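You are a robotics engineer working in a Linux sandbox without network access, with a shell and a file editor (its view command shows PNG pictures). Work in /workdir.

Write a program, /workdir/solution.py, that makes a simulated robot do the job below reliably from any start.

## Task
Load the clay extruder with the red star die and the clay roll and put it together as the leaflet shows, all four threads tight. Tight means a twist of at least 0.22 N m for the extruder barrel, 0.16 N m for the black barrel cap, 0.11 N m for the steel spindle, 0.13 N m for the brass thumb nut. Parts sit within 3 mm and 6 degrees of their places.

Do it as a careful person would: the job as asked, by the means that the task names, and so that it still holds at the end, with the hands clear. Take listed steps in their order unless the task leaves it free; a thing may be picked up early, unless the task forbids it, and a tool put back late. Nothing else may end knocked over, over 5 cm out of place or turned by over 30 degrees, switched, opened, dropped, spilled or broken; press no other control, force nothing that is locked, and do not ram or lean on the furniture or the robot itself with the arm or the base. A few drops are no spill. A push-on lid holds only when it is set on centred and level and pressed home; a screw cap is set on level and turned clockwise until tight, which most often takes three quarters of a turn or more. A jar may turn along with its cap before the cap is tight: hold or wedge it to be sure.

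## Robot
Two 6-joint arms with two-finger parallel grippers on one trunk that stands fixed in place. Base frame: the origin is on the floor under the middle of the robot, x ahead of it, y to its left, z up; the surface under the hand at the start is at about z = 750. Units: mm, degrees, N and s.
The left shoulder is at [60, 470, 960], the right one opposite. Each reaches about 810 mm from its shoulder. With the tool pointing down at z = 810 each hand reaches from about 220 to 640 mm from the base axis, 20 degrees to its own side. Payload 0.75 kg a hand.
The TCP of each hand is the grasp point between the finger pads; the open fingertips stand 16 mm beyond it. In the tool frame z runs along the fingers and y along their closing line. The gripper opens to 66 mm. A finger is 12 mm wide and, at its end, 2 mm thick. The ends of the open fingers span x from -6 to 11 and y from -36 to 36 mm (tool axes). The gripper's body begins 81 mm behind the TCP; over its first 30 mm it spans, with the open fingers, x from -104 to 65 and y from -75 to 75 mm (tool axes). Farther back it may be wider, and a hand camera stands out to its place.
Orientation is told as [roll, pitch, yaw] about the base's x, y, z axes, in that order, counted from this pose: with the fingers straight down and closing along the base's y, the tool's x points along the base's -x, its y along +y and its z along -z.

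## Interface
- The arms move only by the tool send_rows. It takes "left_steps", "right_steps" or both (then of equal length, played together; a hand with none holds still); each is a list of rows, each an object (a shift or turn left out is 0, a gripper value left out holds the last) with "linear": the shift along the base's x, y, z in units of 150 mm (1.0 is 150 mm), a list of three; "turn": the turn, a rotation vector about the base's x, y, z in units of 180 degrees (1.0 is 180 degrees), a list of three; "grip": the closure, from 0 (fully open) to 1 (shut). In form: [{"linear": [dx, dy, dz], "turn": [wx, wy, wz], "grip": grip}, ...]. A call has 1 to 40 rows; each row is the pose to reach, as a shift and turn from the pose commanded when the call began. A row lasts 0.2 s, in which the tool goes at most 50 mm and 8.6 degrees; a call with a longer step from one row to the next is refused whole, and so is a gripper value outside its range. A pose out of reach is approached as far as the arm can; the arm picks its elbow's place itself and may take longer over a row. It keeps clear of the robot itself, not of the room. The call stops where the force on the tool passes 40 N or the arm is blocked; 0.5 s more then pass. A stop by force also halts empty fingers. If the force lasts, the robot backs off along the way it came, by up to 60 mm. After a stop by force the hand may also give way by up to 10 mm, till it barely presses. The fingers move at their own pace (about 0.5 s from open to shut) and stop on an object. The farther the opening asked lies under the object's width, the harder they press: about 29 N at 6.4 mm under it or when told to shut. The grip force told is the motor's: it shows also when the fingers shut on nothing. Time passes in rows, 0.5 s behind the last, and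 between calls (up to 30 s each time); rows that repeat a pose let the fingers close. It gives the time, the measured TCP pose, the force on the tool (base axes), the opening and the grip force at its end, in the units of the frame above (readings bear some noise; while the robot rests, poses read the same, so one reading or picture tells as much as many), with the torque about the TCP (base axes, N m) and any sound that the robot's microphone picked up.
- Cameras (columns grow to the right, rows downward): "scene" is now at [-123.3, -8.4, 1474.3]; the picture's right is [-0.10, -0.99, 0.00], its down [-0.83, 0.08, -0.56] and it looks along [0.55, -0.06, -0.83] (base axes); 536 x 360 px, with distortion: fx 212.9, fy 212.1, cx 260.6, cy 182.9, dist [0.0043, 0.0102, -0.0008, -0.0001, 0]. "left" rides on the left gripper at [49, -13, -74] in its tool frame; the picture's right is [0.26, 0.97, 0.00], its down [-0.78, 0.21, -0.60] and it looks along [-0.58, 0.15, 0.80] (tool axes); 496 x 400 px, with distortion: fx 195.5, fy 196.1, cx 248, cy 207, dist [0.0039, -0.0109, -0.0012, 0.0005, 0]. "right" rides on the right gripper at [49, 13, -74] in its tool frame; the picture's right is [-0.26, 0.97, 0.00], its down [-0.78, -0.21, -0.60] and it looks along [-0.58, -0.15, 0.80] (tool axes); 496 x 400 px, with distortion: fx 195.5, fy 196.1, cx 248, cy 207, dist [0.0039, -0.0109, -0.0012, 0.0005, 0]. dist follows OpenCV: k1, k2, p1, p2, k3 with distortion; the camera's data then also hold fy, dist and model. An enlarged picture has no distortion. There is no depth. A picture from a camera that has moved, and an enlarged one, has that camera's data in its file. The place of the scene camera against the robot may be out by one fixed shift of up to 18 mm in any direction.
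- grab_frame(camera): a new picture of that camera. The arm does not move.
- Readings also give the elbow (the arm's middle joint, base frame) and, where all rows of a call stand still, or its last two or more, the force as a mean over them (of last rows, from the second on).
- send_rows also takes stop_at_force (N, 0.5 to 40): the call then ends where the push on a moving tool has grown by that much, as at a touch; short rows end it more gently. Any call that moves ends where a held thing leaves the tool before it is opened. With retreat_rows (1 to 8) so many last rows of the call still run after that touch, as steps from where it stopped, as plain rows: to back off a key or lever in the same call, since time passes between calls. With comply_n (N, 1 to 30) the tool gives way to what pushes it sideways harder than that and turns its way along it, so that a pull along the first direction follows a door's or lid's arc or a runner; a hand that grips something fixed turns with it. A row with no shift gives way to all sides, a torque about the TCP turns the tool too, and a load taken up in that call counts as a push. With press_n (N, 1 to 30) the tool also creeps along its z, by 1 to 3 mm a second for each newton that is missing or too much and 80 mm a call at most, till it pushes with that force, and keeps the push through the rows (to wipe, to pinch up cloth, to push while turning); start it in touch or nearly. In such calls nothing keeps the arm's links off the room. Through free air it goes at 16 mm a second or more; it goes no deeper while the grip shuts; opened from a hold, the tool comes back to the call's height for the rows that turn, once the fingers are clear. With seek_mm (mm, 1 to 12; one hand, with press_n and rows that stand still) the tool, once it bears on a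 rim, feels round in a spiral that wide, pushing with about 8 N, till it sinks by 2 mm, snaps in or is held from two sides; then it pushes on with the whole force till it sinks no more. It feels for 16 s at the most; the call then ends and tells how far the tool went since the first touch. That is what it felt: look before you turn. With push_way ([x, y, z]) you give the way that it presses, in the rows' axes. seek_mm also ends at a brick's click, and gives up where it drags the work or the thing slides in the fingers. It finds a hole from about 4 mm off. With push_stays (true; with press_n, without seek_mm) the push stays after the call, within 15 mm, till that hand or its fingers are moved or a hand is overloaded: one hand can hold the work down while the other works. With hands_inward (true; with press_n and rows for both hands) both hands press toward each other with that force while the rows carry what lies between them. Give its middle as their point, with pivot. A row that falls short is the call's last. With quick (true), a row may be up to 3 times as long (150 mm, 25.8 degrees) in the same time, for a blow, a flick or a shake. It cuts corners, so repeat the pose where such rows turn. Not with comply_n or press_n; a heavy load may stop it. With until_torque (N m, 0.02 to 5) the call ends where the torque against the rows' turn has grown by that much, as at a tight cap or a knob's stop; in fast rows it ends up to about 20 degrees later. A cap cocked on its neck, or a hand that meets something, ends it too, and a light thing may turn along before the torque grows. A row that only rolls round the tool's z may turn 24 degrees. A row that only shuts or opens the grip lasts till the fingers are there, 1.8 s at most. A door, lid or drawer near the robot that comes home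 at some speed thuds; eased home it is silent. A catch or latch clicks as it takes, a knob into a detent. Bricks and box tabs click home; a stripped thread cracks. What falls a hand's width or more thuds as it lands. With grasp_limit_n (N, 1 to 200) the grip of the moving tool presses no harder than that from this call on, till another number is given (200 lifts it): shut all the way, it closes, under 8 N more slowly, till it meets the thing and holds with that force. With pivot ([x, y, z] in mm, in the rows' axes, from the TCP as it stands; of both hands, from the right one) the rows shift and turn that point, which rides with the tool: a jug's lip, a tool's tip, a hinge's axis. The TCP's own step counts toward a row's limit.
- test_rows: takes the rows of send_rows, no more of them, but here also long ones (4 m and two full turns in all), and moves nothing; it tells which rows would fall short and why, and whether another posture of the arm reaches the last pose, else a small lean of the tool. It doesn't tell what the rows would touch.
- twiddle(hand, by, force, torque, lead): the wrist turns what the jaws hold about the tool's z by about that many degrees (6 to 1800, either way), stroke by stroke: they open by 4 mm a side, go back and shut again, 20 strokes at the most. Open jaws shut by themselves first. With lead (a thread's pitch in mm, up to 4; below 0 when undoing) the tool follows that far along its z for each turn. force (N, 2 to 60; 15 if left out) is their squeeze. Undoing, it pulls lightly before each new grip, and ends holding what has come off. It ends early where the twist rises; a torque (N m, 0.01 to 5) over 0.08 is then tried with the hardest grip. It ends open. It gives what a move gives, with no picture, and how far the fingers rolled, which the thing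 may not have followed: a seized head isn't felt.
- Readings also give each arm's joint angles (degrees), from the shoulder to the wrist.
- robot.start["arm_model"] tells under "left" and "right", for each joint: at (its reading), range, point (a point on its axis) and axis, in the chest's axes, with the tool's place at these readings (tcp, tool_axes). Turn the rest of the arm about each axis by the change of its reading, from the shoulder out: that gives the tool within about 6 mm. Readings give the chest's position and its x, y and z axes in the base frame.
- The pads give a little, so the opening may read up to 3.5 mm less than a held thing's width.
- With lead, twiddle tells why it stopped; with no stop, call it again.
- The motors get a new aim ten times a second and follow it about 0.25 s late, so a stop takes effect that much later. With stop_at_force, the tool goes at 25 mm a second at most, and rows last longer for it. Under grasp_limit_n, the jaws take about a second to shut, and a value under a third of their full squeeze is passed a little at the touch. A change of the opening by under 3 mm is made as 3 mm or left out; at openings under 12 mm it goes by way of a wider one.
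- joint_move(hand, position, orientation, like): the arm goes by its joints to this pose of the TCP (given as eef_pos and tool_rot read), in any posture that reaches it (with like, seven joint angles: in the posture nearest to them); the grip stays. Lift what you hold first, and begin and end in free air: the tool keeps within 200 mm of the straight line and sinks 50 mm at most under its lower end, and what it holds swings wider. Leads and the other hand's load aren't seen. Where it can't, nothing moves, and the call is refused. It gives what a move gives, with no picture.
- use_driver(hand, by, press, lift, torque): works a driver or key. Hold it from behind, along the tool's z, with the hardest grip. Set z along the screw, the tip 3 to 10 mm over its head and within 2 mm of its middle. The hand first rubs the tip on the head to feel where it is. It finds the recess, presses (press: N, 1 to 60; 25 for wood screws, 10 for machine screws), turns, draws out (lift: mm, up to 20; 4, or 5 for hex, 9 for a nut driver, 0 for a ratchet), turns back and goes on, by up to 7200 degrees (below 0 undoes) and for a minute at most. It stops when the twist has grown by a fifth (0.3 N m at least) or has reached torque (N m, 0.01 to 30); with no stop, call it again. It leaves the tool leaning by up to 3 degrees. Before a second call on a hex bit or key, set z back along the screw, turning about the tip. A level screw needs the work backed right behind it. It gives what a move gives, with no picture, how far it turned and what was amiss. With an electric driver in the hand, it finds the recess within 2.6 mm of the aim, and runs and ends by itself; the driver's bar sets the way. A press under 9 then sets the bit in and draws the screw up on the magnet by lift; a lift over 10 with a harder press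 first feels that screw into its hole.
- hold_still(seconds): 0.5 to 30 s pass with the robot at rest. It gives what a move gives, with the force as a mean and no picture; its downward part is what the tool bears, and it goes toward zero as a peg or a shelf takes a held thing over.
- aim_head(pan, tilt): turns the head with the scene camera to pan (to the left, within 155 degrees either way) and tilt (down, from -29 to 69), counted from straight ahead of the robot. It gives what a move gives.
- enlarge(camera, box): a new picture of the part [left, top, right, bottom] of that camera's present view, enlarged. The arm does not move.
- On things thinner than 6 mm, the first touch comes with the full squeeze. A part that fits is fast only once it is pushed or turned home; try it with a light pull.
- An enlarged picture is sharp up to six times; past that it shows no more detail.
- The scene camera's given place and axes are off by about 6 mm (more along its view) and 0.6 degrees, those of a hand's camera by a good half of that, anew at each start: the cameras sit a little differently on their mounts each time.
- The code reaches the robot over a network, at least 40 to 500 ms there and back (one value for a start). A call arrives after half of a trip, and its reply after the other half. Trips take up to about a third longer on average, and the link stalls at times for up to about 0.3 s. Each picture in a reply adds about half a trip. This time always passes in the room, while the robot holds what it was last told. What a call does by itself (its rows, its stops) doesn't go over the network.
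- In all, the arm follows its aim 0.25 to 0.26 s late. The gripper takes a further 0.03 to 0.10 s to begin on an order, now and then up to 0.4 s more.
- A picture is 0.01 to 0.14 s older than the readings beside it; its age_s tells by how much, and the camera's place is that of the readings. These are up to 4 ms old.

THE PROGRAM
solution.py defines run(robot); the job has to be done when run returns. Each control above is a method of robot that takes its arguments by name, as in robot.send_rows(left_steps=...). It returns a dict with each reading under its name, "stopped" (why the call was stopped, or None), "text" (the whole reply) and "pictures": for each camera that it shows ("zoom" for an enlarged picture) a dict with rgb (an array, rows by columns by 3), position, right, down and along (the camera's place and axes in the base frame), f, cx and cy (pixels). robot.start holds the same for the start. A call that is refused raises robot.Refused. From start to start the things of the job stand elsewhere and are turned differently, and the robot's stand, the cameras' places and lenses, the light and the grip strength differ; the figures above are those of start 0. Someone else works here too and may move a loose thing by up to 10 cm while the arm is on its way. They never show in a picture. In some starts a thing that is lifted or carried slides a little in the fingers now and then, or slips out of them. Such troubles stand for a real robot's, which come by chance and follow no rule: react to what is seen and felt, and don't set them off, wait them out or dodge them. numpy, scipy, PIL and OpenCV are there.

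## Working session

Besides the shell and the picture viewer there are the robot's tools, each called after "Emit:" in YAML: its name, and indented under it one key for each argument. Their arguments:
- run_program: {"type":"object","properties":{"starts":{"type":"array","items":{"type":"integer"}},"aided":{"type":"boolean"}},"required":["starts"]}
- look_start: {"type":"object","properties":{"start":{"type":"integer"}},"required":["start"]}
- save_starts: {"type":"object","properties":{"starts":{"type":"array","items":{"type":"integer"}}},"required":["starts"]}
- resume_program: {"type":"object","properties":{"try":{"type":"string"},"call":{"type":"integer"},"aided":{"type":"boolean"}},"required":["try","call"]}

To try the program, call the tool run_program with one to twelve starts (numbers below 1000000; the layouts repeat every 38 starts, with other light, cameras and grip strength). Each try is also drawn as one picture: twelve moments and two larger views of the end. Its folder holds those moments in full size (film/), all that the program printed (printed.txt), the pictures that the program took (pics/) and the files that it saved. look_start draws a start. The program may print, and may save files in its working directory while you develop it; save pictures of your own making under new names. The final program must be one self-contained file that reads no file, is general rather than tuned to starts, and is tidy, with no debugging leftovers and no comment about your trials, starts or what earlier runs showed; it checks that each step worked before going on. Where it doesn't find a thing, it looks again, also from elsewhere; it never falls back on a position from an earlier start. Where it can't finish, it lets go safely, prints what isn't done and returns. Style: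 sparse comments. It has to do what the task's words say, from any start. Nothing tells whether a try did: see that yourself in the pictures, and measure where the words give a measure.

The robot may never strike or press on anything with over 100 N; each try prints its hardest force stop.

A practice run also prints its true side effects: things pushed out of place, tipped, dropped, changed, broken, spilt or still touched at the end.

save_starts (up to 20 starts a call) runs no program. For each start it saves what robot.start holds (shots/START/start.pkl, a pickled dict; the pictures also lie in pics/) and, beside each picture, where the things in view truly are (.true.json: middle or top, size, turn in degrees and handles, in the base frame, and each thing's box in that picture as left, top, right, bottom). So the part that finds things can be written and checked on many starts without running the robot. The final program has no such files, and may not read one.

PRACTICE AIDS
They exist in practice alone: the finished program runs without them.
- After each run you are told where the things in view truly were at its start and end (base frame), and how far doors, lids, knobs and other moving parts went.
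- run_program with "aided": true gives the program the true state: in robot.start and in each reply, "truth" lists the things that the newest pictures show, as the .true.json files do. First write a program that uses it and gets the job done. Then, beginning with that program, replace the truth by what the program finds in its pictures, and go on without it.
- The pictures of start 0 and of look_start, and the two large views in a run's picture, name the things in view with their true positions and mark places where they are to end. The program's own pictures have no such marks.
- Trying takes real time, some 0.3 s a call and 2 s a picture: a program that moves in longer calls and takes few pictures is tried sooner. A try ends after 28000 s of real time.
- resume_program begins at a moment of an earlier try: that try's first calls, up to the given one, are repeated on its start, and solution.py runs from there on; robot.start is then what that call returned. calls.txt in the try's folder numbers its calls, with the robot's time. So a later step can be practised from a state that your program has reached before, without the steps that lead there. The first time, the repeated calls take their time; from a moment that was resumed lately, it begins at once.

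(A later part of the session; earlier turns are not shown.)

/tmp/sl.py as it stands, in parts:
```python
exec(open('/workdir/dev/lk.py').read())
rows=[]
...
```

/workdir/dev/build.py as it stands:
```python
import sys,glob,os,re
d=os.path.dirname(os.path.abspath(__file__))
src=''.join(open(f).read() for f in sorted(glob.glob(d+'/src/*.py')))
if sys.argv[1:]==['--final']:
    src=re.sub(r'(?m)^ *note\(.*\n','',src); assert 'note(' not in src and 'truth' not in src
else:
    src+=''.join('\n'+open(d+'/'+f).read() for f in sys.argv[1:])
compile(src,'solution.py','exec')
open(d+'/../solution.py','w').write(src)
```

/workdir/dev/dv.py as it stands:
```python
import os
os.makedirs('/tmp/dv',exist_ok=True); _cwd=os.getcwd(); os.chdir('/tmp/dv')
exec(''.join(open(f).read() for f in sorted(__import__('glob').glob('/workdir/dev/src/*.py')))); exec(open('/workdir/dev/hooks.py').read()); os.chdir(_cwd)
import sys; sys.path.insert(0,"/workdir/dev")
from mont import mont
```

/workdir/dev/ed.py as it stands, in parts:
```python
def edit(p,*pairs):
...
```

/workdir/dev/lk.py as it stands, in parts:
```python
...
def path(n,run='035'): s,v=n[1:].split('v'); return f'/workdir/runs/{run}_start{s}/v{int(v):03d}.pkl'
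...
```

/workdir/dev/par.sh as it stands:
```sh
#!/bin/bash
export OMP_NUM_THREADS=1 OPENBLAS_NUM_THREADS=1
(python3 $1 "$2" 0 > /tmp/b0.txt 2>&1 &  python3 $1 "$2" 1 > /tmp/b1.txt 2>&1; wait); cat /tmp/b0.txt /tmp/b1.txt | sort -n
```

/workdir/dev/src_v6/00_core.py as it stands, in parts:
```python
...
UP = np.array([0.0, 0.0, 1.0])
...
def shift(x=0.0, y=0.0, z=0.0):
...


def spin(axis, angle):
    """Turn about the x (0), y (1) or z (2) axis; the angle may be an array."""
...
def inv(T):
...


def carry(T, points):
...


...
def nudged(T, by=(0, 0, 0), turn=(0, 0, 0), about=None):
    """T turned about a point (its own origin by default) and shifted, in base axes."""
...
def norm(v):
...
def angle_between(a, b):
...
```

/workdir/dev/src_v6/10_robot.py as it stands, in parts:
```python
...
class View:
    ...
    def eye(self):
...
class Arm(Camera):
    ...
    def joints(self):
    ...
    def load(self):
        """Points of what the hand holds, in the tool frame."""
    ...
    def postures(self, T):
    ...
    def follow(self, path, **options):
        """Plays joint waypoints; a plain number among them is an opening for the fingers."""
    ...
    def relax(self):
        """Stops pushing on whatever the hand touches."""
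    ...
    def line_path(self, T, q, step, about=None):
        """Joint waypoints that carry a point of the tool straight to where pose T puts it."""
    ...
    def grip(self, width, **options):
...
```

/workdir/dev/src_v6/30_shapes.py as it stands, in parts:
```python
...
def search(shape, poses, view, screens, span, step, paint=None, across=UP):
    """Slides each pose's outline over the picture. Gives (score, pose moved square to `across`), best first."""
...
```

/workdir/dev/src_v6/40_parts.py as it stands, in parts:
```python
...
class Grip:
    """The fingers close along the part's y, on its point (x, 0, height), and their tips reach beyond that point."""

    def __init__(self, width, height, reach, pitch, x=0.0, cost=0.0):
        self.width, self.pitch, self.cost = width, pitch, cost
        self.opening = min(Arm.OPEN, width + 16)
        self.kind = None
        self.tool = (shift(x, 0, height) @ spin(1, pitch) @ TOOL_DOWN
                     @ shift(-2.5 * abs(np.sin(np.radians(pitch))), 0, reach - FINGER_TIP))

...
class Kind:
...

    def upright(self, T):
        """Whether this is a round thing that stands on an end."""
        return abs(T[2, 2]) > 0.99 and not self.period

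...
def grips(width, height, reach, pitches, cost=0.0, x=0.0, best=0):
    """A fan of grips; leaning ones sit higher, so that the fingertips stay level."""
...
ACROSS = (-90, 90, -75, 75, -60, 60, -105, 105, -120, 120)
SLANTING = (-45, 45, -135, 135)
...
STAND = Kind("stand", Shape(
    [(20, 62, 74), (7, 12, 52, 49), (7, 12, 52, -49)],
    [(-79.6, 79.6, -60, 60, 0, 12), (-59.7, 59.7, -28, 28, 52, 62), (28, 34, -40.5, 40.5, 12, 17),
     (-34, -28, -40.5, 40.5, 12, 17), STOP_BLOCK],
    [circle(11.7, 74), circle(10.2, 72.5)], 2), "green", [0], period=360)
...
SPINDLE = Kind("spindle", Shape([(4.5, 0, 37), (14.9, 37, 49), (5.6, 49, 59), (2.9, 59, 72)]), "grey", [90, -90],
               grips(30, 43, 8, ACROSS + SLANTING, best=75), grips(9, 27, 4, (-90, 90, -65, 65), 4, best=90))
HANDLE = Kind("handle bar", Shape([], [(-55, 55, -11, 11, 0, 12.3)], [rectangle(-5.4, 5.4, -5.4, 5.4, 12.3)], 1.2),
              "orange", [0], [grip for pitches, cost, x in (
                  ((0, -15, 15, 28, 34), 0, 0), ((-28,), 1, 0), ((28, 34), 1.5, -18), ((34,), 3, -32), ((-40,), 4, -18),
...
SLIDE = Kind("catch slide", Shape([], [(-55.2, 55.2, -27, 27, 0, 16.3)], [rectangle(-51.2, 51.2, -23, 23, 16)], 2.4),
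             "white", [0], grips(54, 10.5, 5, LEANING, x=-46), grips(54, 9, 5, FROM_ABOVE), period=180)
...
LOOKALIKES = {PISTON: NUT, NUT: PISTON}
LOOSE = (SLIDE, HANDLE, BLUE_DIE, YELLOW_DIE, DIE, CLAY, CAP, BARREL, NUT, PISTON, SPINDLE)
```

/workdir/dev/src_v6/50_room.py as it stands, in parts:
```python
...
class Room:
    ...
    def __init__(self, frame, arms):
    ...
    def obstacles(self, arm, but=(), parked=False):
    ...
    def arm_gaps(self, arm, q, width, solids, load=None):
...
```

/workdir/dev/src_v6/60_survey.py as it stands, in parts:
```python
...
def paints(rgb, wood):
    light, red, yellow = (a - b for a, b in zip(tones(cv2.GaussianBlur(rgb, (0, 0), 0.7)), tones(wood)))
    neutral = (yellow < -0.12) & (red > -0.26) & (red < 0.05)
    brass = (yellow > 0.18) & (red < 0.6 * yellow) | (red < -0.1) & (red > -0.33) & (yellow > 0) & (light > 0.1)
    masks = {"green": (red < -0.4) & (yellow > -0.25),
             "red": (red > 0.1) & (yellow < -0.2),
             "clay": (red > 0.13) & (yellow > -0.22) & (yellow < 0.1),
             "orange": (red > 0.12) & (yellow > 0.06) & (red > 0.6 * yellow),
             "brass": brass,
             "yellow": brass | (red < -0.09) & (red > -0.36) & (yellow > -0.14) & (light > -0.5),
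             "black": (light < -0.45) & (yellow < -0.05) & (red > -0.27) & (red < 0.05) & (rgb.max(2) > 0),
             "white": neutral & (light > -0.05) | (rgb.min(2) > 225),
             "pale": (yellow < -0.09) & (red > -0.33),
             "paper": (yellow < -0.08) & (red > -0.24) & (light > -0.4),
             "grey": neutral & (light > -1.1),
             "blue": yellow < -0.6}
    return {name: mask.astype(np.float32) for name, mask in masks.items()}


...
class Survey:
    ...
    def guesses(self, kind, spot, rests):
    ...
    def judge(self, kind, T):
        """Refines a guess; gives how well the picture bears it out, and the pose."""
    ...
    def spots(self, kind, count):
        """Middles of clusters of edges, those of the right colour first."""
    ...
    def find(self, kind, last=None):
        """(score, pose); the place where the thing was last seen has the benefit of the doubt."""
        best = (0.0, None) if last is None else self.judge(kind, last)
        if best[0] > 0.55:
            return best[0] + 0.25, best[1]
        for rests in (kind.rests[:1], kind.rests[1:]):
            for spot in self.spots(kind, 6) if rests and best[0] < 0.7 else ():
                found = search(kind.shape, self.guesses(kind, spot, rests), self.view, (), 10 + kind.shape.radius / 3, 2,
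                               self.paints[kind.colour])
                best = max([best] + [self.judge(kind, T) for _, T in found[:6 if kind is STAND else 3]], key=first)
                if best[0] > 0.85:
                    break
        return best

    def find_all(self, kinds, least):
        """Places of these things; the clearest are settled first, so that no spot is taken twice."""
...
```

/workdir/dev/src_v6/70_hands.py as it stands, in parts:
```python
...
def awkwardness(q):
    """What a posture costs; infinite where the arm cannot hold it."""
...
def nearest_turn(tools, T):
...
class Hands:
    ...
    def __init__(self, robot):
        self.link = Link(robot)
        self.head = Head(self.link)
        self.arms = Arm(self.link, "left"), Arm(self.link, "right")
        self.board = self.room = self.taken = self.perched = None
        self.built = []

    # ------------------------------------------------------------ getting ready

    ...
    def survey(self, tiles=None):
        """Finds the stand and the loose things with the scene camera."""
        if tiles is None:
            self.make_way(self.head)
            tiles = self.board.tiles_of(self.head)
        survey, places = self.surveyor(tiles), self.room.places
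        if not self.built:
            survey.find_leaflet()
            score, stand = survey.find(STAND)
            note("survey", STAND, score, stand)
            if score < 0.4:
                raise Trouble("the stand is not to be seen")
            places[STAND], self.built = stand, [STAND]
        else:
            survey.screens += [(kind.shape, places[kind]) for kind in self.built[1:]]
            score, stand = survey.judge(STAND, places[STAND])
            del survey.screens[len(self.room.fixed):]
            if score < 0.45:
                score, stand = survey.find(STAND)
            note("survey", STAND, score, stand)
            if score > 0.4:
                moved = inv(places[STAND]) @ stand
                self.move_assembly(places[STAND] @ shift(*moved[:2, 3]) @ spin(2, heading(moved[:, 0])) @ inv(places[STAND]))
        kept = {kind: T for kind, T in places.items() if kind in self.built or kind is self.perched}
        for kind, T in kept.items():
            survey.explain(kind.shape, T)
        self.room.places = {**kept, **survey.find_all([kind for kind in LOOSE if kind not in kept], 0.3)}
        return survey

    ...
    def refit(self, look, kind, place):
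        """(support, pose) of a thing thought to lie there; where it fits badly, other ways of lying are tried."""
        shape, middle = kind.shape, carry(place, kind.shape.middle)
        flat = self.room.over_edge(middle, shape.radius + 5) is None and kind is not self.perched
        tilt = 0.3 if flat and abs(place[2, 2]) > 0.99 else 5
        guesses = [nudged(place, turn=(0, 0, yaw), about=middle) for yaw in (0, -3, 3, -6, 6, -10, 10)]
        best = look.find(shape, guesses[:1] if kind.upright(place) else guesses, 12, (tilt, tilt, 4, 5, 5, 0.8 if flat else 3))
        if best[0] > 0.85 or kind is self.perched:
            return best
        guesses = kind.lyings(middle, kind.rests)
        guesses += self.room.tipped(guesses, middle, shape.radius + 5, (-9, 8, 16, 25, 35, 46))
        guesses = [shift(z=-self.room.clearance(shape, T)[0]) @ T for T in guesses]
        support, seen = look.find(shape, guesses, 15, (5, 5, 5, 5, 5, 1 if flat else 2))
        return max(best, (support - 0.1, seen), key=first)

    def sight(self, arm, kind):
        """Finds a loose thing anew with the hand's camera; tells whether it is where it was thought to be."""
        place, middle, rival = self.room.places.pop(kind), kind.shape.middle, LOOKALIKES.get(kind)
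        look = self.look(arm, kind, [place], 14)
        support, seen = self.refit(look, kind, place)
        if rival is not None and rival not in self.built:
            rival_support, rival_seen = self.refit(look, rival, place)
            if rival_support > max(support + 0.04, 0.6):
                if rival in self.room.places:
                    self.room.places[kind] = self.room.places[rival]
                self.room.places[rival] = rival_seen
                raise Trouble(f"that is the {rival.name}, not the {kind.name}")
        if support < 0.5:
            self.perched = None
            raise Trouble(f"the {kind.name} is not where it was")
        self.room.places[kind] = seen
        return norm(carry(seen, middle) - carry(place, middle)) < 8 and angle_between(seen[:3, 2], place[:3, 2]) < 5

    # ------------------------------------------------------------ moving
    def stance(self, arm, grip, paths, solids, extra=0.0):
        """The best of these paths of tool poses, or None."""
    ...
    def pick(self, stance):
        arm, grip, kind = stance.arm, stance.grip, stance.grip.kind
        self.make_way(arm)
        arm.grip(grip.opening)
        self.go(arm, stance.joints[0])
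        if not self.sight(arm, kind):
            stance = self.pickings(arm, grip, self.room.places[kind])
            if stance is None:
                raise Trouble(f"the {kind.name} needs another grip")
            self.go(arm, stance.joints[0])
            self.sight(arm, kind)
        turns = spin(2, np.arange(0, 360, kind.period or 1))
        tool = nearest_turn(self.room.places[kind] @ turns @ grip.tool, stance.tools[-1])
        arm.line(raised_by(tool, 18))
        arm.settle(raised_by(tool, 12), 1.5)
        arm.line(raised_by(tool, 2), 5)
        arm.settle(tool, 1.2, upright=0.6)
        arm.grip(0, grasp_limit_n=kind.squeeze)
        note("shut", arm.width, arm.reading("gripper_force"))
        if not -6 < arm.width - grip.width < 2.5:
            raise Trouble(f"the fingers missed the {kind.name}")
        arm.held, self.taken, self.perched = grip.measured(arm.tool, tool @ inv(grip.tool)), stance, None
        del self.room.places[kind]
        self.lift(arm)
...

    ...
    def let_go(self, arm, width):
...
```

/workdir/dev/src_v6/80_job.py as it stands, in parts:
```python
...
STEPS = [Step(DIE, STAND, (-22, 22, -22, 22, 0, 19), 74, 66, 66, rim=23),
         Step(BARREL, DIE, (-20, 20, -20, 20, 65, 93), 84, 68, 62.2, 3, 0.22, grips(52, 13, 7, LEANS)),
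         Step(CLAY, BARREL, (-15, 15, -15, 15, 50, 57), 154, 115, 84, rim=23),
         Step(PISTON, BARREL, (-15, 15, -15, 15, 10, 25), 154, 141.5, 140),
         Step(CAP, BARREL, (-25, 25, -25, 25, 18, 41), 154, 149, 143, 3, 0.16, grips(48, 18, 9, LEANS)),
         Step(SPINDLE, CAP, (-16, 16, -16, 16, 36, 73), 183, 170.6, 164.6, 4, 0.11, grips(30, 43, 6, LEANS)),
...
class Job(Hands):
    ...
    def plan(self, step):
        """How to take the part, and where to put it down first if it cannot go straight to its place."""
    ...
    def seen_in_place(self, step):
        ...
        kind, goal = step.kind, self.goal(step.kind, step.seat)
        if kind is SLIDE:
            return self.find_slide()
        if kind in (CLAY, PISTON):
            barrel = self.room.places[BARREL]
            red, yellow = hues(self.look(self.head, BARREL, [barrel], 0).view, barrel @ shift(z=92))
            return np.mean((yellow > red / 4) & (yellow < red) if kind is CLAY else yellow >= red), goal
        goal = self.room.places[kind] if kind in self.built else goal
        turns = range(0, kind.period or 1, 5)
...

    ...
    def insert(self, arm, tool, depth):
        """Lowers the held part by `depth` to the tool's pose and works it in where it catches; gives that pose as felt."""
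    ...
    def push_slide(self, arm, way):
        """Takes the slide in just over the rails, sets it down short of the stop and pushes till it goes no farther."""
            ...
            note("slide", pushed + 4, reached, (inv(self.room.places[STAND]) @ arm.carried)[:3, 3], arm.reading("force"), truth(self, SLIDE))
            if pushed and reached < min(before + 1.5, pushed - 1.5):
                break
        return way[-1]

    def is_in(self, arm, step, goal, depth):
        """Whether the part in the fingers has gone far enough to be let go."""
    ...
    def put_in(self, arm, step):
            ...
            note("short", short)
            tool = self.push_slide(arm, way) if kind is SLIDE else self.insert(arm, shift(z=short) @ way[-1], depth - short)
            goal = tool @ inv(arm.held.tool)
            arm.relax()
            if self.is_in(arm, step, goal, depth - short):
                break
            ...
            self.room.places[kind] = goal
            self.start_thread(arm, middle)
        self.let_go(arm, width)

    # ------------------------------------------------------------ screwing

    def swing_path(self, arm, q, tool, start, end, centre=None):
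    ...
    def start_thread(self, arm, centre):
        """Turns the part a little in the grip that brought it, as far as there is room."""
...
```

```bash
cd /workdir/dev; cat > /tmp/e.py <<'E'
import sys; sys.path.insert(0,'/workdir/dev')
from ed import edit
edit('60_survey.py',
('"pale": (yellow < -0.09) & (red > -0.33),','"pale": (yellow < -0.09) & (red > -0.33) & (light > -0.8),'),
('''        for rests in (kind.rests[:1], kind.rests[1:]):
            for spot in self.spots(kind, 6) if rests and best[0] < 0.7 else ():
                found = search(kind.shape, self.guesses(kind, spot, rests), self.view, (), 10 + kind.shape.radius / 3, 2,
                               self.paints[kind.colour])
                best = max([best] + [self.judge(kind, T) for _, T in found[:6 if kind is STAND else 3]], key=first)
''','''        for rests, trust in ((kind.rests[:1], 1.0), (kind.rests[1:], 0.88)):
            for spot in self.spots(kind, 6) if rests and best[0] < 0.7 else ():
                found = search(kind.shape, self.guesses(kind, spot, rests), self.view, (), 10 + kind.shape.radius / 3, 2,
                               self.paints[kind.colour])
                judged = [self.judge(kind, T) for _, T in found[:6 if kind is STAND else 3]]
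                best = max([best] + [(trust * score, T) for score, T in judged], key=first)
'''))
edit('40_parts.py',
('''    def __init__(self, width, height, reach, pitch, x=0.0, cost=0.0):''','''    def __init__(self, width, height, reach, pitch, x=0.0, cost=0.0, frame=np.eye(4)):'''),
('''        self.tool = (shift(x, 0, height) @''','''        self.tool = (frame @ shift(x, 0, height) @'''),
('''               grips(30, 43, 8, ACROSS + SLANTING, best=75), grips(9, 27, 4, (-90, 90, -65, 65), 4, best=90))''',
'''               grips(30, 43, 8, ACROSS + SLANTING, best=75),
               grips(30, 43, 8, (-38, 38, -142, 142), 2, best=75) + grips(9, 27, 6, (-90, 90, -65, 65, -115, 115), 7, best=90)
               + [Grip(12, 12, 4.5, 0, cost=2, frame=shift(z=43) @ spin(0, side)) for side in (-90, 90)])'''))
edit('70_hands.py',
('''        self.built = []

''','''        self.built, self.sighted = [], {}

'''),
('''        self.room.places = {**kept, **survey.find_all([kind for kind in LOOSE if kind not in kept], 0.3)}
''','''        found = survey.find_all([kind for kind in LOOSE if kind not in kept], 0.3)
        for kind, T in self.sighted.items():
            if kind in found and kind.distance(T, found[kind]) < 20:
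                found[kind] = T
        self.room.places = {**kept, **found}
'''),
('''        return max(best, (support - 0.1, seen), key=first)
''','''        return (support, seen) if support > best[0] + 0.1 else best
'''),
('''        place, middle, rival = self.room.places.pop(kind), kind.shape.middle, LOOKALIKES.get(kind)
''','''        place, rival = self.room.places.pop(kind), LOOKALIKES.get(kind)
        self.sighted.pop(kind, None)
'''),
('''                self.room.places[rival] = rival_seen
''','''                self.room.places[rival] = self.sighted[rival] = rival_seen
'''),
('''        self.room.places[kind] = seen
        return norm(carry(seen, middle) - carry(place, middle)) < 8 and angle_between(seen[:3, 2], place[:3, 2]) < 5
''','''        self.room.places[kind] = self.sighted[kind] = seen
        return kind.distance(seen, place) < 8 and angle_between(seen[:3, 2], place[:3, 2]) < 5
'''),
('''        tool = nearest_turn(self.room.places[kind] @ turns @ grip.tool, stance.tools[-1])
''','''        tool = nearest_turn(self.sighted.pop(kind) @ turns @ grip.tool, stance.tools[-1])
'''))
edit('40_parts.py',
('''    def upright(self, T):''','''    def distance(self, A, B):
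        return norm(carry(A, self.shape.middle) - carry(B, self.shape.middle))

    def upright(self, T):'''))
edit('80_job.py',
('''            if pushed and reached < min(before + 1.5, pushed - 1.5):
                break
        return way[-1]
''','''            if pushed and reached < min(before + 1.5, pushed - 1.5):
                break
        arm.follow(2 * arm.line_path(nudged(tool, (pushed + 2) * onward - UP), arm.joints, 99)[-1:])
        return way[-1]
'''),
('''            tool = self.push_slide(arm, way) if kind is SLIDE else self.insert(arm, shift(z=short) @ way[-1], depth - short)
            goal = tool @ inv(arm.held.tool)
            arm.relax()
''','''            if kind is SLIDE:
                tool = self.push_slide(arm, way)
            else:
                tool = self.insert(arm, shift(z=short) @ way[-1], depth - short)
                arm.relax()
            goal = tool @ inv(arm.held.tool)
'''),
('''            self.start_thread(arm, middle)
        self.let_go(arm, width)
''','''            self.start_thread(arm, middle)
        elif kind is SLIDE:
            arm.grip(width)
        self.let_go(arm, width)
'''))
E
python3 /tmp/e.py && python3 /tmp/sl.py | cut -c1-30 | paste - - - -; cat src/50_room.py
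```

```text
s1v085 0.0 [14.7 15.8] shadow 	s1v094 0.99 [-1.5 -0. ] shadow	s11v092 0.01 [ 17.6 -13.5] sha	s11v100 0.96 [-0.5  0. ] shado
s12v092 0.0 [16.8 14.4] shadow	s12v100 1.0 [0. 0.] shadow [-1	s14v091 0.0 [ 14.7 -15.8] shad	s14v100 1.0 [-0. -0.] shadow [
s18v106 0.14 [17.6 13.5] shado	s18v117 0.99 [0. 0.] shadow [-	s2v087 0.0 [15.1 15.6] shadow 	s2v097 0.99 [-0.  0.] shadow [
s3v086 0.01 [ 16.6 -14.5] shad	s3v094 0.99 [-0.  0.] shadow [	s4v083 0.0 [ 14.7 -15.8] shado	s4v092 0.97 [-0.5  0. ] shadow
s7v083 0.03 [-46.9 -11.3] shad	s7v098 0.97 [-4.5  0. ] shadow	s7v121 0.99 [-2.5  0. ] shadow	s8v090 0.01 [ 15.7 -15.2] shad
s8v102 1.0 [0. 0.] shadow [-1.	s9v087 0.01 [ 15.9 -15.1] shad	s9v096 1.0 [-0.5  0. ] shadow 	s9v106 1.0 [ 0. -1.] shadow [-
s9v118 1.0 [-0. -1.] shadow [-	s9v128 1.0 [-0.5  0. ] shadow 	s9v140 0.99 [ 0. -0.] shadow [	


# ---------------------------------------------------------------- what is in the way

def loft(near, far):
    """Corners between two rectangles, each (x0, x1, y0, y1, z)."""
    return np.array([[(x, y, r[4]) for x in r[:2] for y in r[2:4]] for r in (near, far)], float).reshape(8, 3)


def lattice(corners, step):
    """Points over the faces of a loft."""
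    box = corners.reshape(2, 2, 2, 3)
    counts = [int(norm(np.diff(box, axis=k)).max() / step) + 2 for k in range(3)]
    t = np.stack(np.meshgrid(*(np.linspace(0, 1, n) for n in counts)), -1).reshape(-1, 3)
    t = t[((t == 0) | (t == 1)).any(1)]
    a, b, c = (np.c_[1 - t[:, k], t[:, k]] for k in range(3))
    return np.einsum("ni,nj,nk,ijkd->nd", a, b, c, box)


FINGER_CUTS = (-3.5, 8.5, 0, 2, 16), (-11, 19, 1.5, 13, -30), (-13, 27, 4, 24, -42), (-19, 40, 7, 25, -81)
FINGER_LOFTS = [loft(near, far) for near, far in zip(FINGER_CUTS, FINGER_CUTS[1:])]
BODY_LOFTS = [loft((-30, 35, -75, 75, -81), (-30, 35, -75, 75, -125)), loft((-106, -30, -32, 32, -81), (-114, -30, -34, 34, -155)),
              loft((35, 66, -35, 35, -66), (35, 70, -35, 35, -115)), loft((-40, 40, -42, 42, -125), (-35, 35, -35, 35, -235))]
FINGERS = [Solid([corners * [1, side, 1] for corners in FINGER_LOFTS]) for side in (1, -1)]
BODY = Solid(BODY_LOFTS)
FINGER_POINTS = np.concatenate([lattice(corners, step) for corners, step in zip(FINGER_LOFTS, (9, 20, 22))])
BODY_POINTS = np.concatenate([lattice(corners, 30) for corners in BODY_LOFTS])
FOREARM_SOLID = Solid([block_corners(-32, 32, -32, 32, -30, FOREARM)])
PLATFORM = Solid([block_corners(-360, 126, -700, 700, -360, -123)])
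LEAFLET_FOOT = Shape(blocks=[(0, 2, -210, 210, 0, 45)])
LEAFLET = Solid([loft((-6, 200, -218, 218, 0), (122, 200, -218, 218, 272))])


def finger_screens(tool, width):
    return [(finger, tool @ shift(y=side * width / 2)) for finger, side in zip(FINGERS, (1, -1))]


def hand_points(width):
    """Points over the gripper in the tool frame, and the room that each needs."""
    finger = FINGER_POINTS + [0, width / 2, 0]
    points = np.r_[finger, finger * [1, -1, 1], BODY_POINTS]
    return points, np.minimum(0.08 * (FINGER_TIP - points[:, 2]), 10)


class Room:
    """The furniture and the places of the things."""

    def __init__(self, frame, arms):
        self.frame, self.arms = frame, arms
        self.ground = [(Solid([block_corners(-200, 900, -900, 900, -90, TABLE_Z - BOARD_Z)]), frame),
                       (Solid([block_corners(-160, 160, -400, 400, -20, 0)]), frame)]
        self.fixed = [(Solid([drum_corners(13, 0, 16)]), frame @ shift(100, -260))]
        self.places = {}

    def terraces(self):
        """The raised flats on which things can lie, each the pose of its top and its half sizes."""
        stand = [(self.places[STAND] @ shift(z=12), (77, 57))] if STAND in self.places else []
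        return [(self.frame, BOARD_HALF)] + stand

    def clearance(self, shape, T, moves=np.zeros((1, 3))):
        """How high a thing hovers after each of the moves."""
        points = carry(T, np.r_[shape.edges[::2, :3], shape.corners]) + moves[:, None]
        floor = np.full(points.shape[:2], TABLE_Z)
        for top, half in self.terraces():
            floor[(np.abs(carry(inv(top), points)[..., :2]) < half).all(-1)] = top[2, 3]
        return (points[..., 2] - floor).min(1)

    def over_edge(self, point, within):
        """The way down from a terrace, if its edge is that near."""
        for top, half in self.terraces():
            local = carry(inv(top), point)[:2]
            beyond = np.abs(local) - half
            axis = beyond.argmax()
            if abs(beyond[axis]) < within:
                return np.sign(local[axis]) * top[:3, axis]
        return None

    def tipped(self, poses, spot, within, tilts):
        """These poses tipped over an edge near the spot."""
        outward = self.over_edge(spot, within)
        if outward is None:
            return []
        return [nudged(T, turn=np.cross(UP, outward) * tilt, about=spot) for T in poses for tilt in tilts]

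    def things(self, but=()):
        return [(kind.shape, T) for kind, T in self.places.items() if kind not in but]

    def obstacles(self, arm, but=(), parked=False):
        left, right = (carry(each.base(), shoulder(each.side)) for each in self.arms)
        platform = pose((left + right) / 2, (0, 0, heading(left - right) - 90))
        solids = self.ground + self.fixed + self.things(but) + [(PLATFORM, platform)]
        for other in self.arms:
            if other is not arm and not parked:
                solids += finger_screens(other.tool, other.width) + [(BODY, other.tool)]
                solids.append((FOREARM_SOLID, other.base() @ links(other.side, other.joints)[1]))
        return solids

    @staticmethod
    def gaps(points, needs, solids, most=30.0):
        """The least room to spare for each set of points."""
        spare = np.full(points.shape[:-1], most)
        for solid, T in solids:
            local = carry(inv(T), points)
            near = ((local > solid.corners.min(0) - most) & (local < solid.corners.max(0) + most)).all(-1)
            if near.any():
                spare[near] = np.minimum(spare[near], solid.gap(local[near]))
        return (spare - needs).min(-1)

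    def arm_gaps(self, arm, q, width, solids, load=None):
        _, elbow, wrist, tool = (arm.base() @ T for T in links(arm.side, np.atleast_2d(q)))
        points, needs = hand_points(width)
        if load is not None:
            points, needs = np.r_[points, load], np.r_[needs, np.zeros(len(load))]
        points = np.einsum("nij,pj->npi", tool[:, :3, :3], points) + tool[:, None, :3, 3]
        forearm = np.stack([wrist[:, :3, 3] * (1 - t) + elbow[:, :3, 3] * t for t in (0.2, 0.4, 0.6)], 1)
        return np.minimum(self.gaps(points, needs, solids), self.gaps(forearm, 30.0, solids, 60.0))

    def passable(self, arm, a, b, ends, margin):
        """Whether the arm can swing from a to b; it may pass closer to things near the ends of its whole way."""
        q = np.r_[ends, np.linspace(a, b, int(np.max(np.abs(b - a) / [1.5, 1.5, 1.5, 4, 4, 7])) + 2)]
        gaps, where = self.arm_gaps(arm, q, arm.width, self.obstacles(arm), arm.load()), forward(arm.side, q)[:, :3, 3]
        wanted = np.minimum(*(gaps[k] - 1.5 + margin / 140 * norm(where - where[k]) for k in (0, 1)))
        return (gaps >= np.minimum(wanted, margin)).all()

    def route(self, arm, goal):
        """Postures by which the arm gets there without touching anything."""
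        ends = np.array([arm.joints, goal])
        if self.passable(arm, *ends, ends, 14):
            return [goal]
        stops = np.array([q for end in (*ends, ends.mean(0)) for q in self.postures_above(arm, end)])
        stops = np.concatenate([stops, arm.trail[-6:]] + [np.c_[stops[:, :3], np.tile(end[3:], (len(stops), 1))] for end in ends])
        stops = np.r_[ends, np.unique(stops[within_limits(stops) & (np.abs(stops[:, 4]) > 5)], axis=0)]
        gaps = self.arm_gaps(arm, stops, arm.width, self.obstacles(arm), arm.load())
        for margin in (14, 6):
            free = stops[gaps >= min(gaps[:2].min(), margin)]
            way = shortest_way(np.abs(free[:, None] - free) @ [3, 3, 3, 1, 1, 0.5] + 40,
                               lambda a, b: self.passable(arm, free[a], free[b], ends, margin))
            if way:
                return free[way]
        raise Trouble(f"no free way for the {arm.name} arm")

    @staticmethod
    def postures_above(arm, q):
        tool = arm.tool_at(q)
        back = unit((shoulder(arm.side) - tool[:3, 3]) * [1, 1, 0])
        for lift in (8, 18, 32):
            yield q - [0, lift, 0, 0, 0, 0]
        for up, away, aside in ((50, 0, 0), (50, 60, 0), (120, 30, 0), (130, 130, 0), (230, 80, 0), (40, 40, 80), (40, 40, -80)):
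            yield arm.posture_near(nudged(tool, up * UP + away * back + aside * np.cross(UP, back)), q)
        yield np.r_[q[0], arm.home[1:]]


def shortest_way(lengths, passable):
    """The nodes that lead from node 0 to node 1; an edge is tested only when it is needed."""
    checked = set()
    for _ in range(500):
        distances, nexts = dijkstra(lengths, indices=1, return_predecessors=True)
        if np.isinf(distances[0]):
            break
        way = [0]
        while way[-1] != 1:
            way.append(nexts[way[-1]])
        for a, b in zip(way, way[1:]):
            if (a, b) not in checked and not passable(a, b):
                lengths[a, b] = lengths[b, a] = np.inf
                break
            checked.add((a, b))
        else:
            return way[1:]
    return None


def within_limits(q, margin=3.0):
    with np.errstate(invalid="ignore"):
        return ((q > JOINT_LOW + margin) & (q < JOINT_HIGH - margin)).all(-1)
```

```bash
cd /workdir/dev; cat > /tmp/e.py <<'E'
import sys; sys.path.insert(0,'/workdir/dev')
from ed import edit
edit('70_hands.py',('if support > best[0] + 0.1 else best','if support > max(best[0] + 0.1, 0.6) else best'))
edit('80_job.py',('nudged(tool, (pushed + 2) * onward - UP)','nudged(tool, (reached + 4.5) * onward - UP)'))
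E
python3 /tmp/e.py; cat > /tmp/p16.py <<'E'
exec(open('/workdir/dev/lk.py').read())
note=lambda *a:print(*[x.name if isinstance(x,Kind) else x for x in a])
h=load('/workdir/runs/036_start16/cap.pkl')[1]
step=STEPS[5]; T0=h.room.places[SPINDLE]; m=carry(T0,SPINDLE.shape.middle); print(m, h.board.frame[:3,3])
for dx in (0,25,45):
  for yaw in (0,30,60,90,120,150,180,270):
    h.room.places[SPINDLE]=nudged(T0,(dx,0,0),(0,0,yaw),m); h.tried=[]
    print(dx,yaw,end=' ')
    try:
        s,d=h.plan(step); print('      lean',round(angle_between(s.tools[-1][:3,2],-UP)),'elbow',s.joints[-1][2].round(),'gap',h.room.arm_gaps(s.arm,s.joints[-1],s.grip.opening,h.room.obstacles(s.arm,[SPINDLE])).round(1))
    except Trouble as t: print(t)
E
time python3 /tmp/p16.py
```

```text
[ 702.82 -260.85  764.81] [516.  36. 760.]
0 0 plan spindle 17.30484740911395 4.371578017466569 right 0 [-0.  23.5 43. ] [ 397.06 -132.5   798.4 ]
      lean 44 elbow 60.0 gap [8.1]
0 30 plan spindle 19.29173822316053 4.371578017466569 right 0 [-0.  23.5 43. ] [ 397.06 -132.5   798.4 ]
      lean 44 elbow 46.0 gap [8.1]
0 60 plan spindle 27.56133495404743 4.371578017466569 right -115 [-10.02   0.    27.13] [ 533.31 -133.44  784.92]
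      lean 37 elbow 46.0 gap [0.7]
0 90 plan spindle 19.698630479744793 4.371578017466569 right -135 [-6.91  0.   41.59] [ 395.84 -301.2   781.81]
      lean 45 elbow 51.0 gap [3.8]
0 120 plan spindle 29.912714687911368 4.371578017466569 right -115 [-10.02   0.    27.13] [ 533.31 -133.44  784.92]
      lean 39 elbow 47.0 gap [-0.7]
0 150 plan spindle 25.683939658303526 4.371578017466569 right -90 [-10.    0.   29.5] [ 460.37 -132.25  784.9 ]
      lean 46 elbow 46.0 gap [0.1]
0 180 plan spindle 17.985507553705254 4.371578017466569 right 0 [ -0.  -23.5  43. ] [ 387.5  -122.94  798.4 ]
      lean 46 elbow 63.0 gap [7.3]
0 270 plan spindle 17.41702535756064 4.371578017466569 right 45 [ 6.91  0.   50.41] [ 405.41 -304.    781.81]
      lean 45 elbow 60.0 gap [2.2]
25 0 plan spindle 19.059202504114566 4.371578017466569 right 0 [-0.  23.5 43. ] [ 397.06 -132.5   798.4 ]
      lean 44 elbow 48.0 gap [14.3]
25 30 neither hand can take the spindle
25 60 neither hand can take the spindle
25 90 neither hand can take the spindle
25 120 neither hand can take the spindle
25 150 neither hand can take the spindle
25 180 plan spindle 19.366093319064312 4.371578017466569 right 0 [ -0.  -23.5  43. ] [ 387.5  -122.94  798.4 ]
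      lean 46 elbow 52.0 gap [6.6]
25 270 plan spindle 18.615900282608145 4.371578017466569 right 45 [ 6.91  0.   50.41] [ 405.41 -304.    781.81]
      lean 45 elbow 48.0 gap [3.8]
45 0 neither hand can take the spindle
45 30 neither hand can take the spindle
45 60 neither hand can take the spindle
45 90 neither hand can take the spindle
45 120 neither hand can take the spindle
45 150 neither hand can take the spindle
45 180 neither hand can take the spindle
45 270 neither hand can take the spindle
real	1m36.778s
user	1m35.657s
sys	0m0.089s
```

```bash
cd /workdir/dev; cat > /tmp/p16.py <<'E'
exec(open('/workdir/dev/lk.py').read())
h=load('/workdir/runs/036_start16/cap.pkl')[1]
step=STEPS[5]; T0=h.room.places[SPINDLE]; m=carry(T0,SPINDLE.shape.middle); print(m, h.room.fixed[-1][1][:3,3],h.arms[1].errors.round(1))
arm=h.arms[1]
for dx,yaw in ((45,0),(45,90),(25,90),(25,30)):
    T=nudged(T0,(dx,0,0),(0,0,yaw),m); print(dx,yaw)
    for g in SPINDLE.grips:
        tools=T@SPINDLE.turns@g.tool; q=arm.postures(tools); c=awkwardness(q)
        for i,j in zip(*np.nonzero(np.isfinite(c))):
            l=angle_between(tools[i,:3,2],-UP)
            if l<62:
                gs=[h.room.arm_gaps(arm,q[i,j],g.opening,[s])[0] for s in h.room.ground+h.room.fixed[-1:]+[(SPINDLE.shape,T)]]
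                if min(gs)>-12: print('  ',g.pitch,g.width,'lean',round(l),q[i,j].round(),round(c[i,j],1),np.round(gs,1))
E
time python3 /tmp/p16.py
```

```text
[ 702.82 -260.85  764.81] [770.6   45.87 750.  ] [  0.1  -0.1   0.1  -0.3  -2.4  -0.2  -0.2   0.2  -0.   -1.9  -0.4   4.3 -31.5   6.1   0.2   0. ]
45 0
45 90
25 90
25 30
   -115 9 lean 49 [ 18.  65.  51. -19.  16.  89.] 4.6 [-1.1 -5.3 20.  -0.1]
   -115 9 lean 49 [ 18.  65.  51. 161. -16. -91.] 5.8 [-1.1 -5.3 20.  -0.1]
   115 9 lean 49 [ 18.  65.  51. -20.  16. -90.] 4.6 [-0.9 -5.1 20.  -0.5]
   115 9 lean 49 [ 18.  65.  51. 160. -16.  90.] 5.8 [-0.9 -5.1 20.  -0.5]
real	0m0.843s
user	0m1.008s
sys	0m0.088s
```

```bash
cd /workdir/dev; python3 build.py hooks.py dev.py t15.py; time Q=1 ./par.sh ksim.py "[0,7,9,16]" 2>&1 | tail -12
```

```text
0 (500,30,y-90) sw66 29s
7 (477,-37,y77) sw63 25s
9 (550,80,y-90) rol:r-60(9) <see roll 0.23@measure_hold92> sw61 40s
16 (600,30,y-90) rol:l-60(7) <see roll 0.23@measure_hold92> sw71 31s
real	1m10.052s
user	2m5.150s
sys	0m0.314s
```

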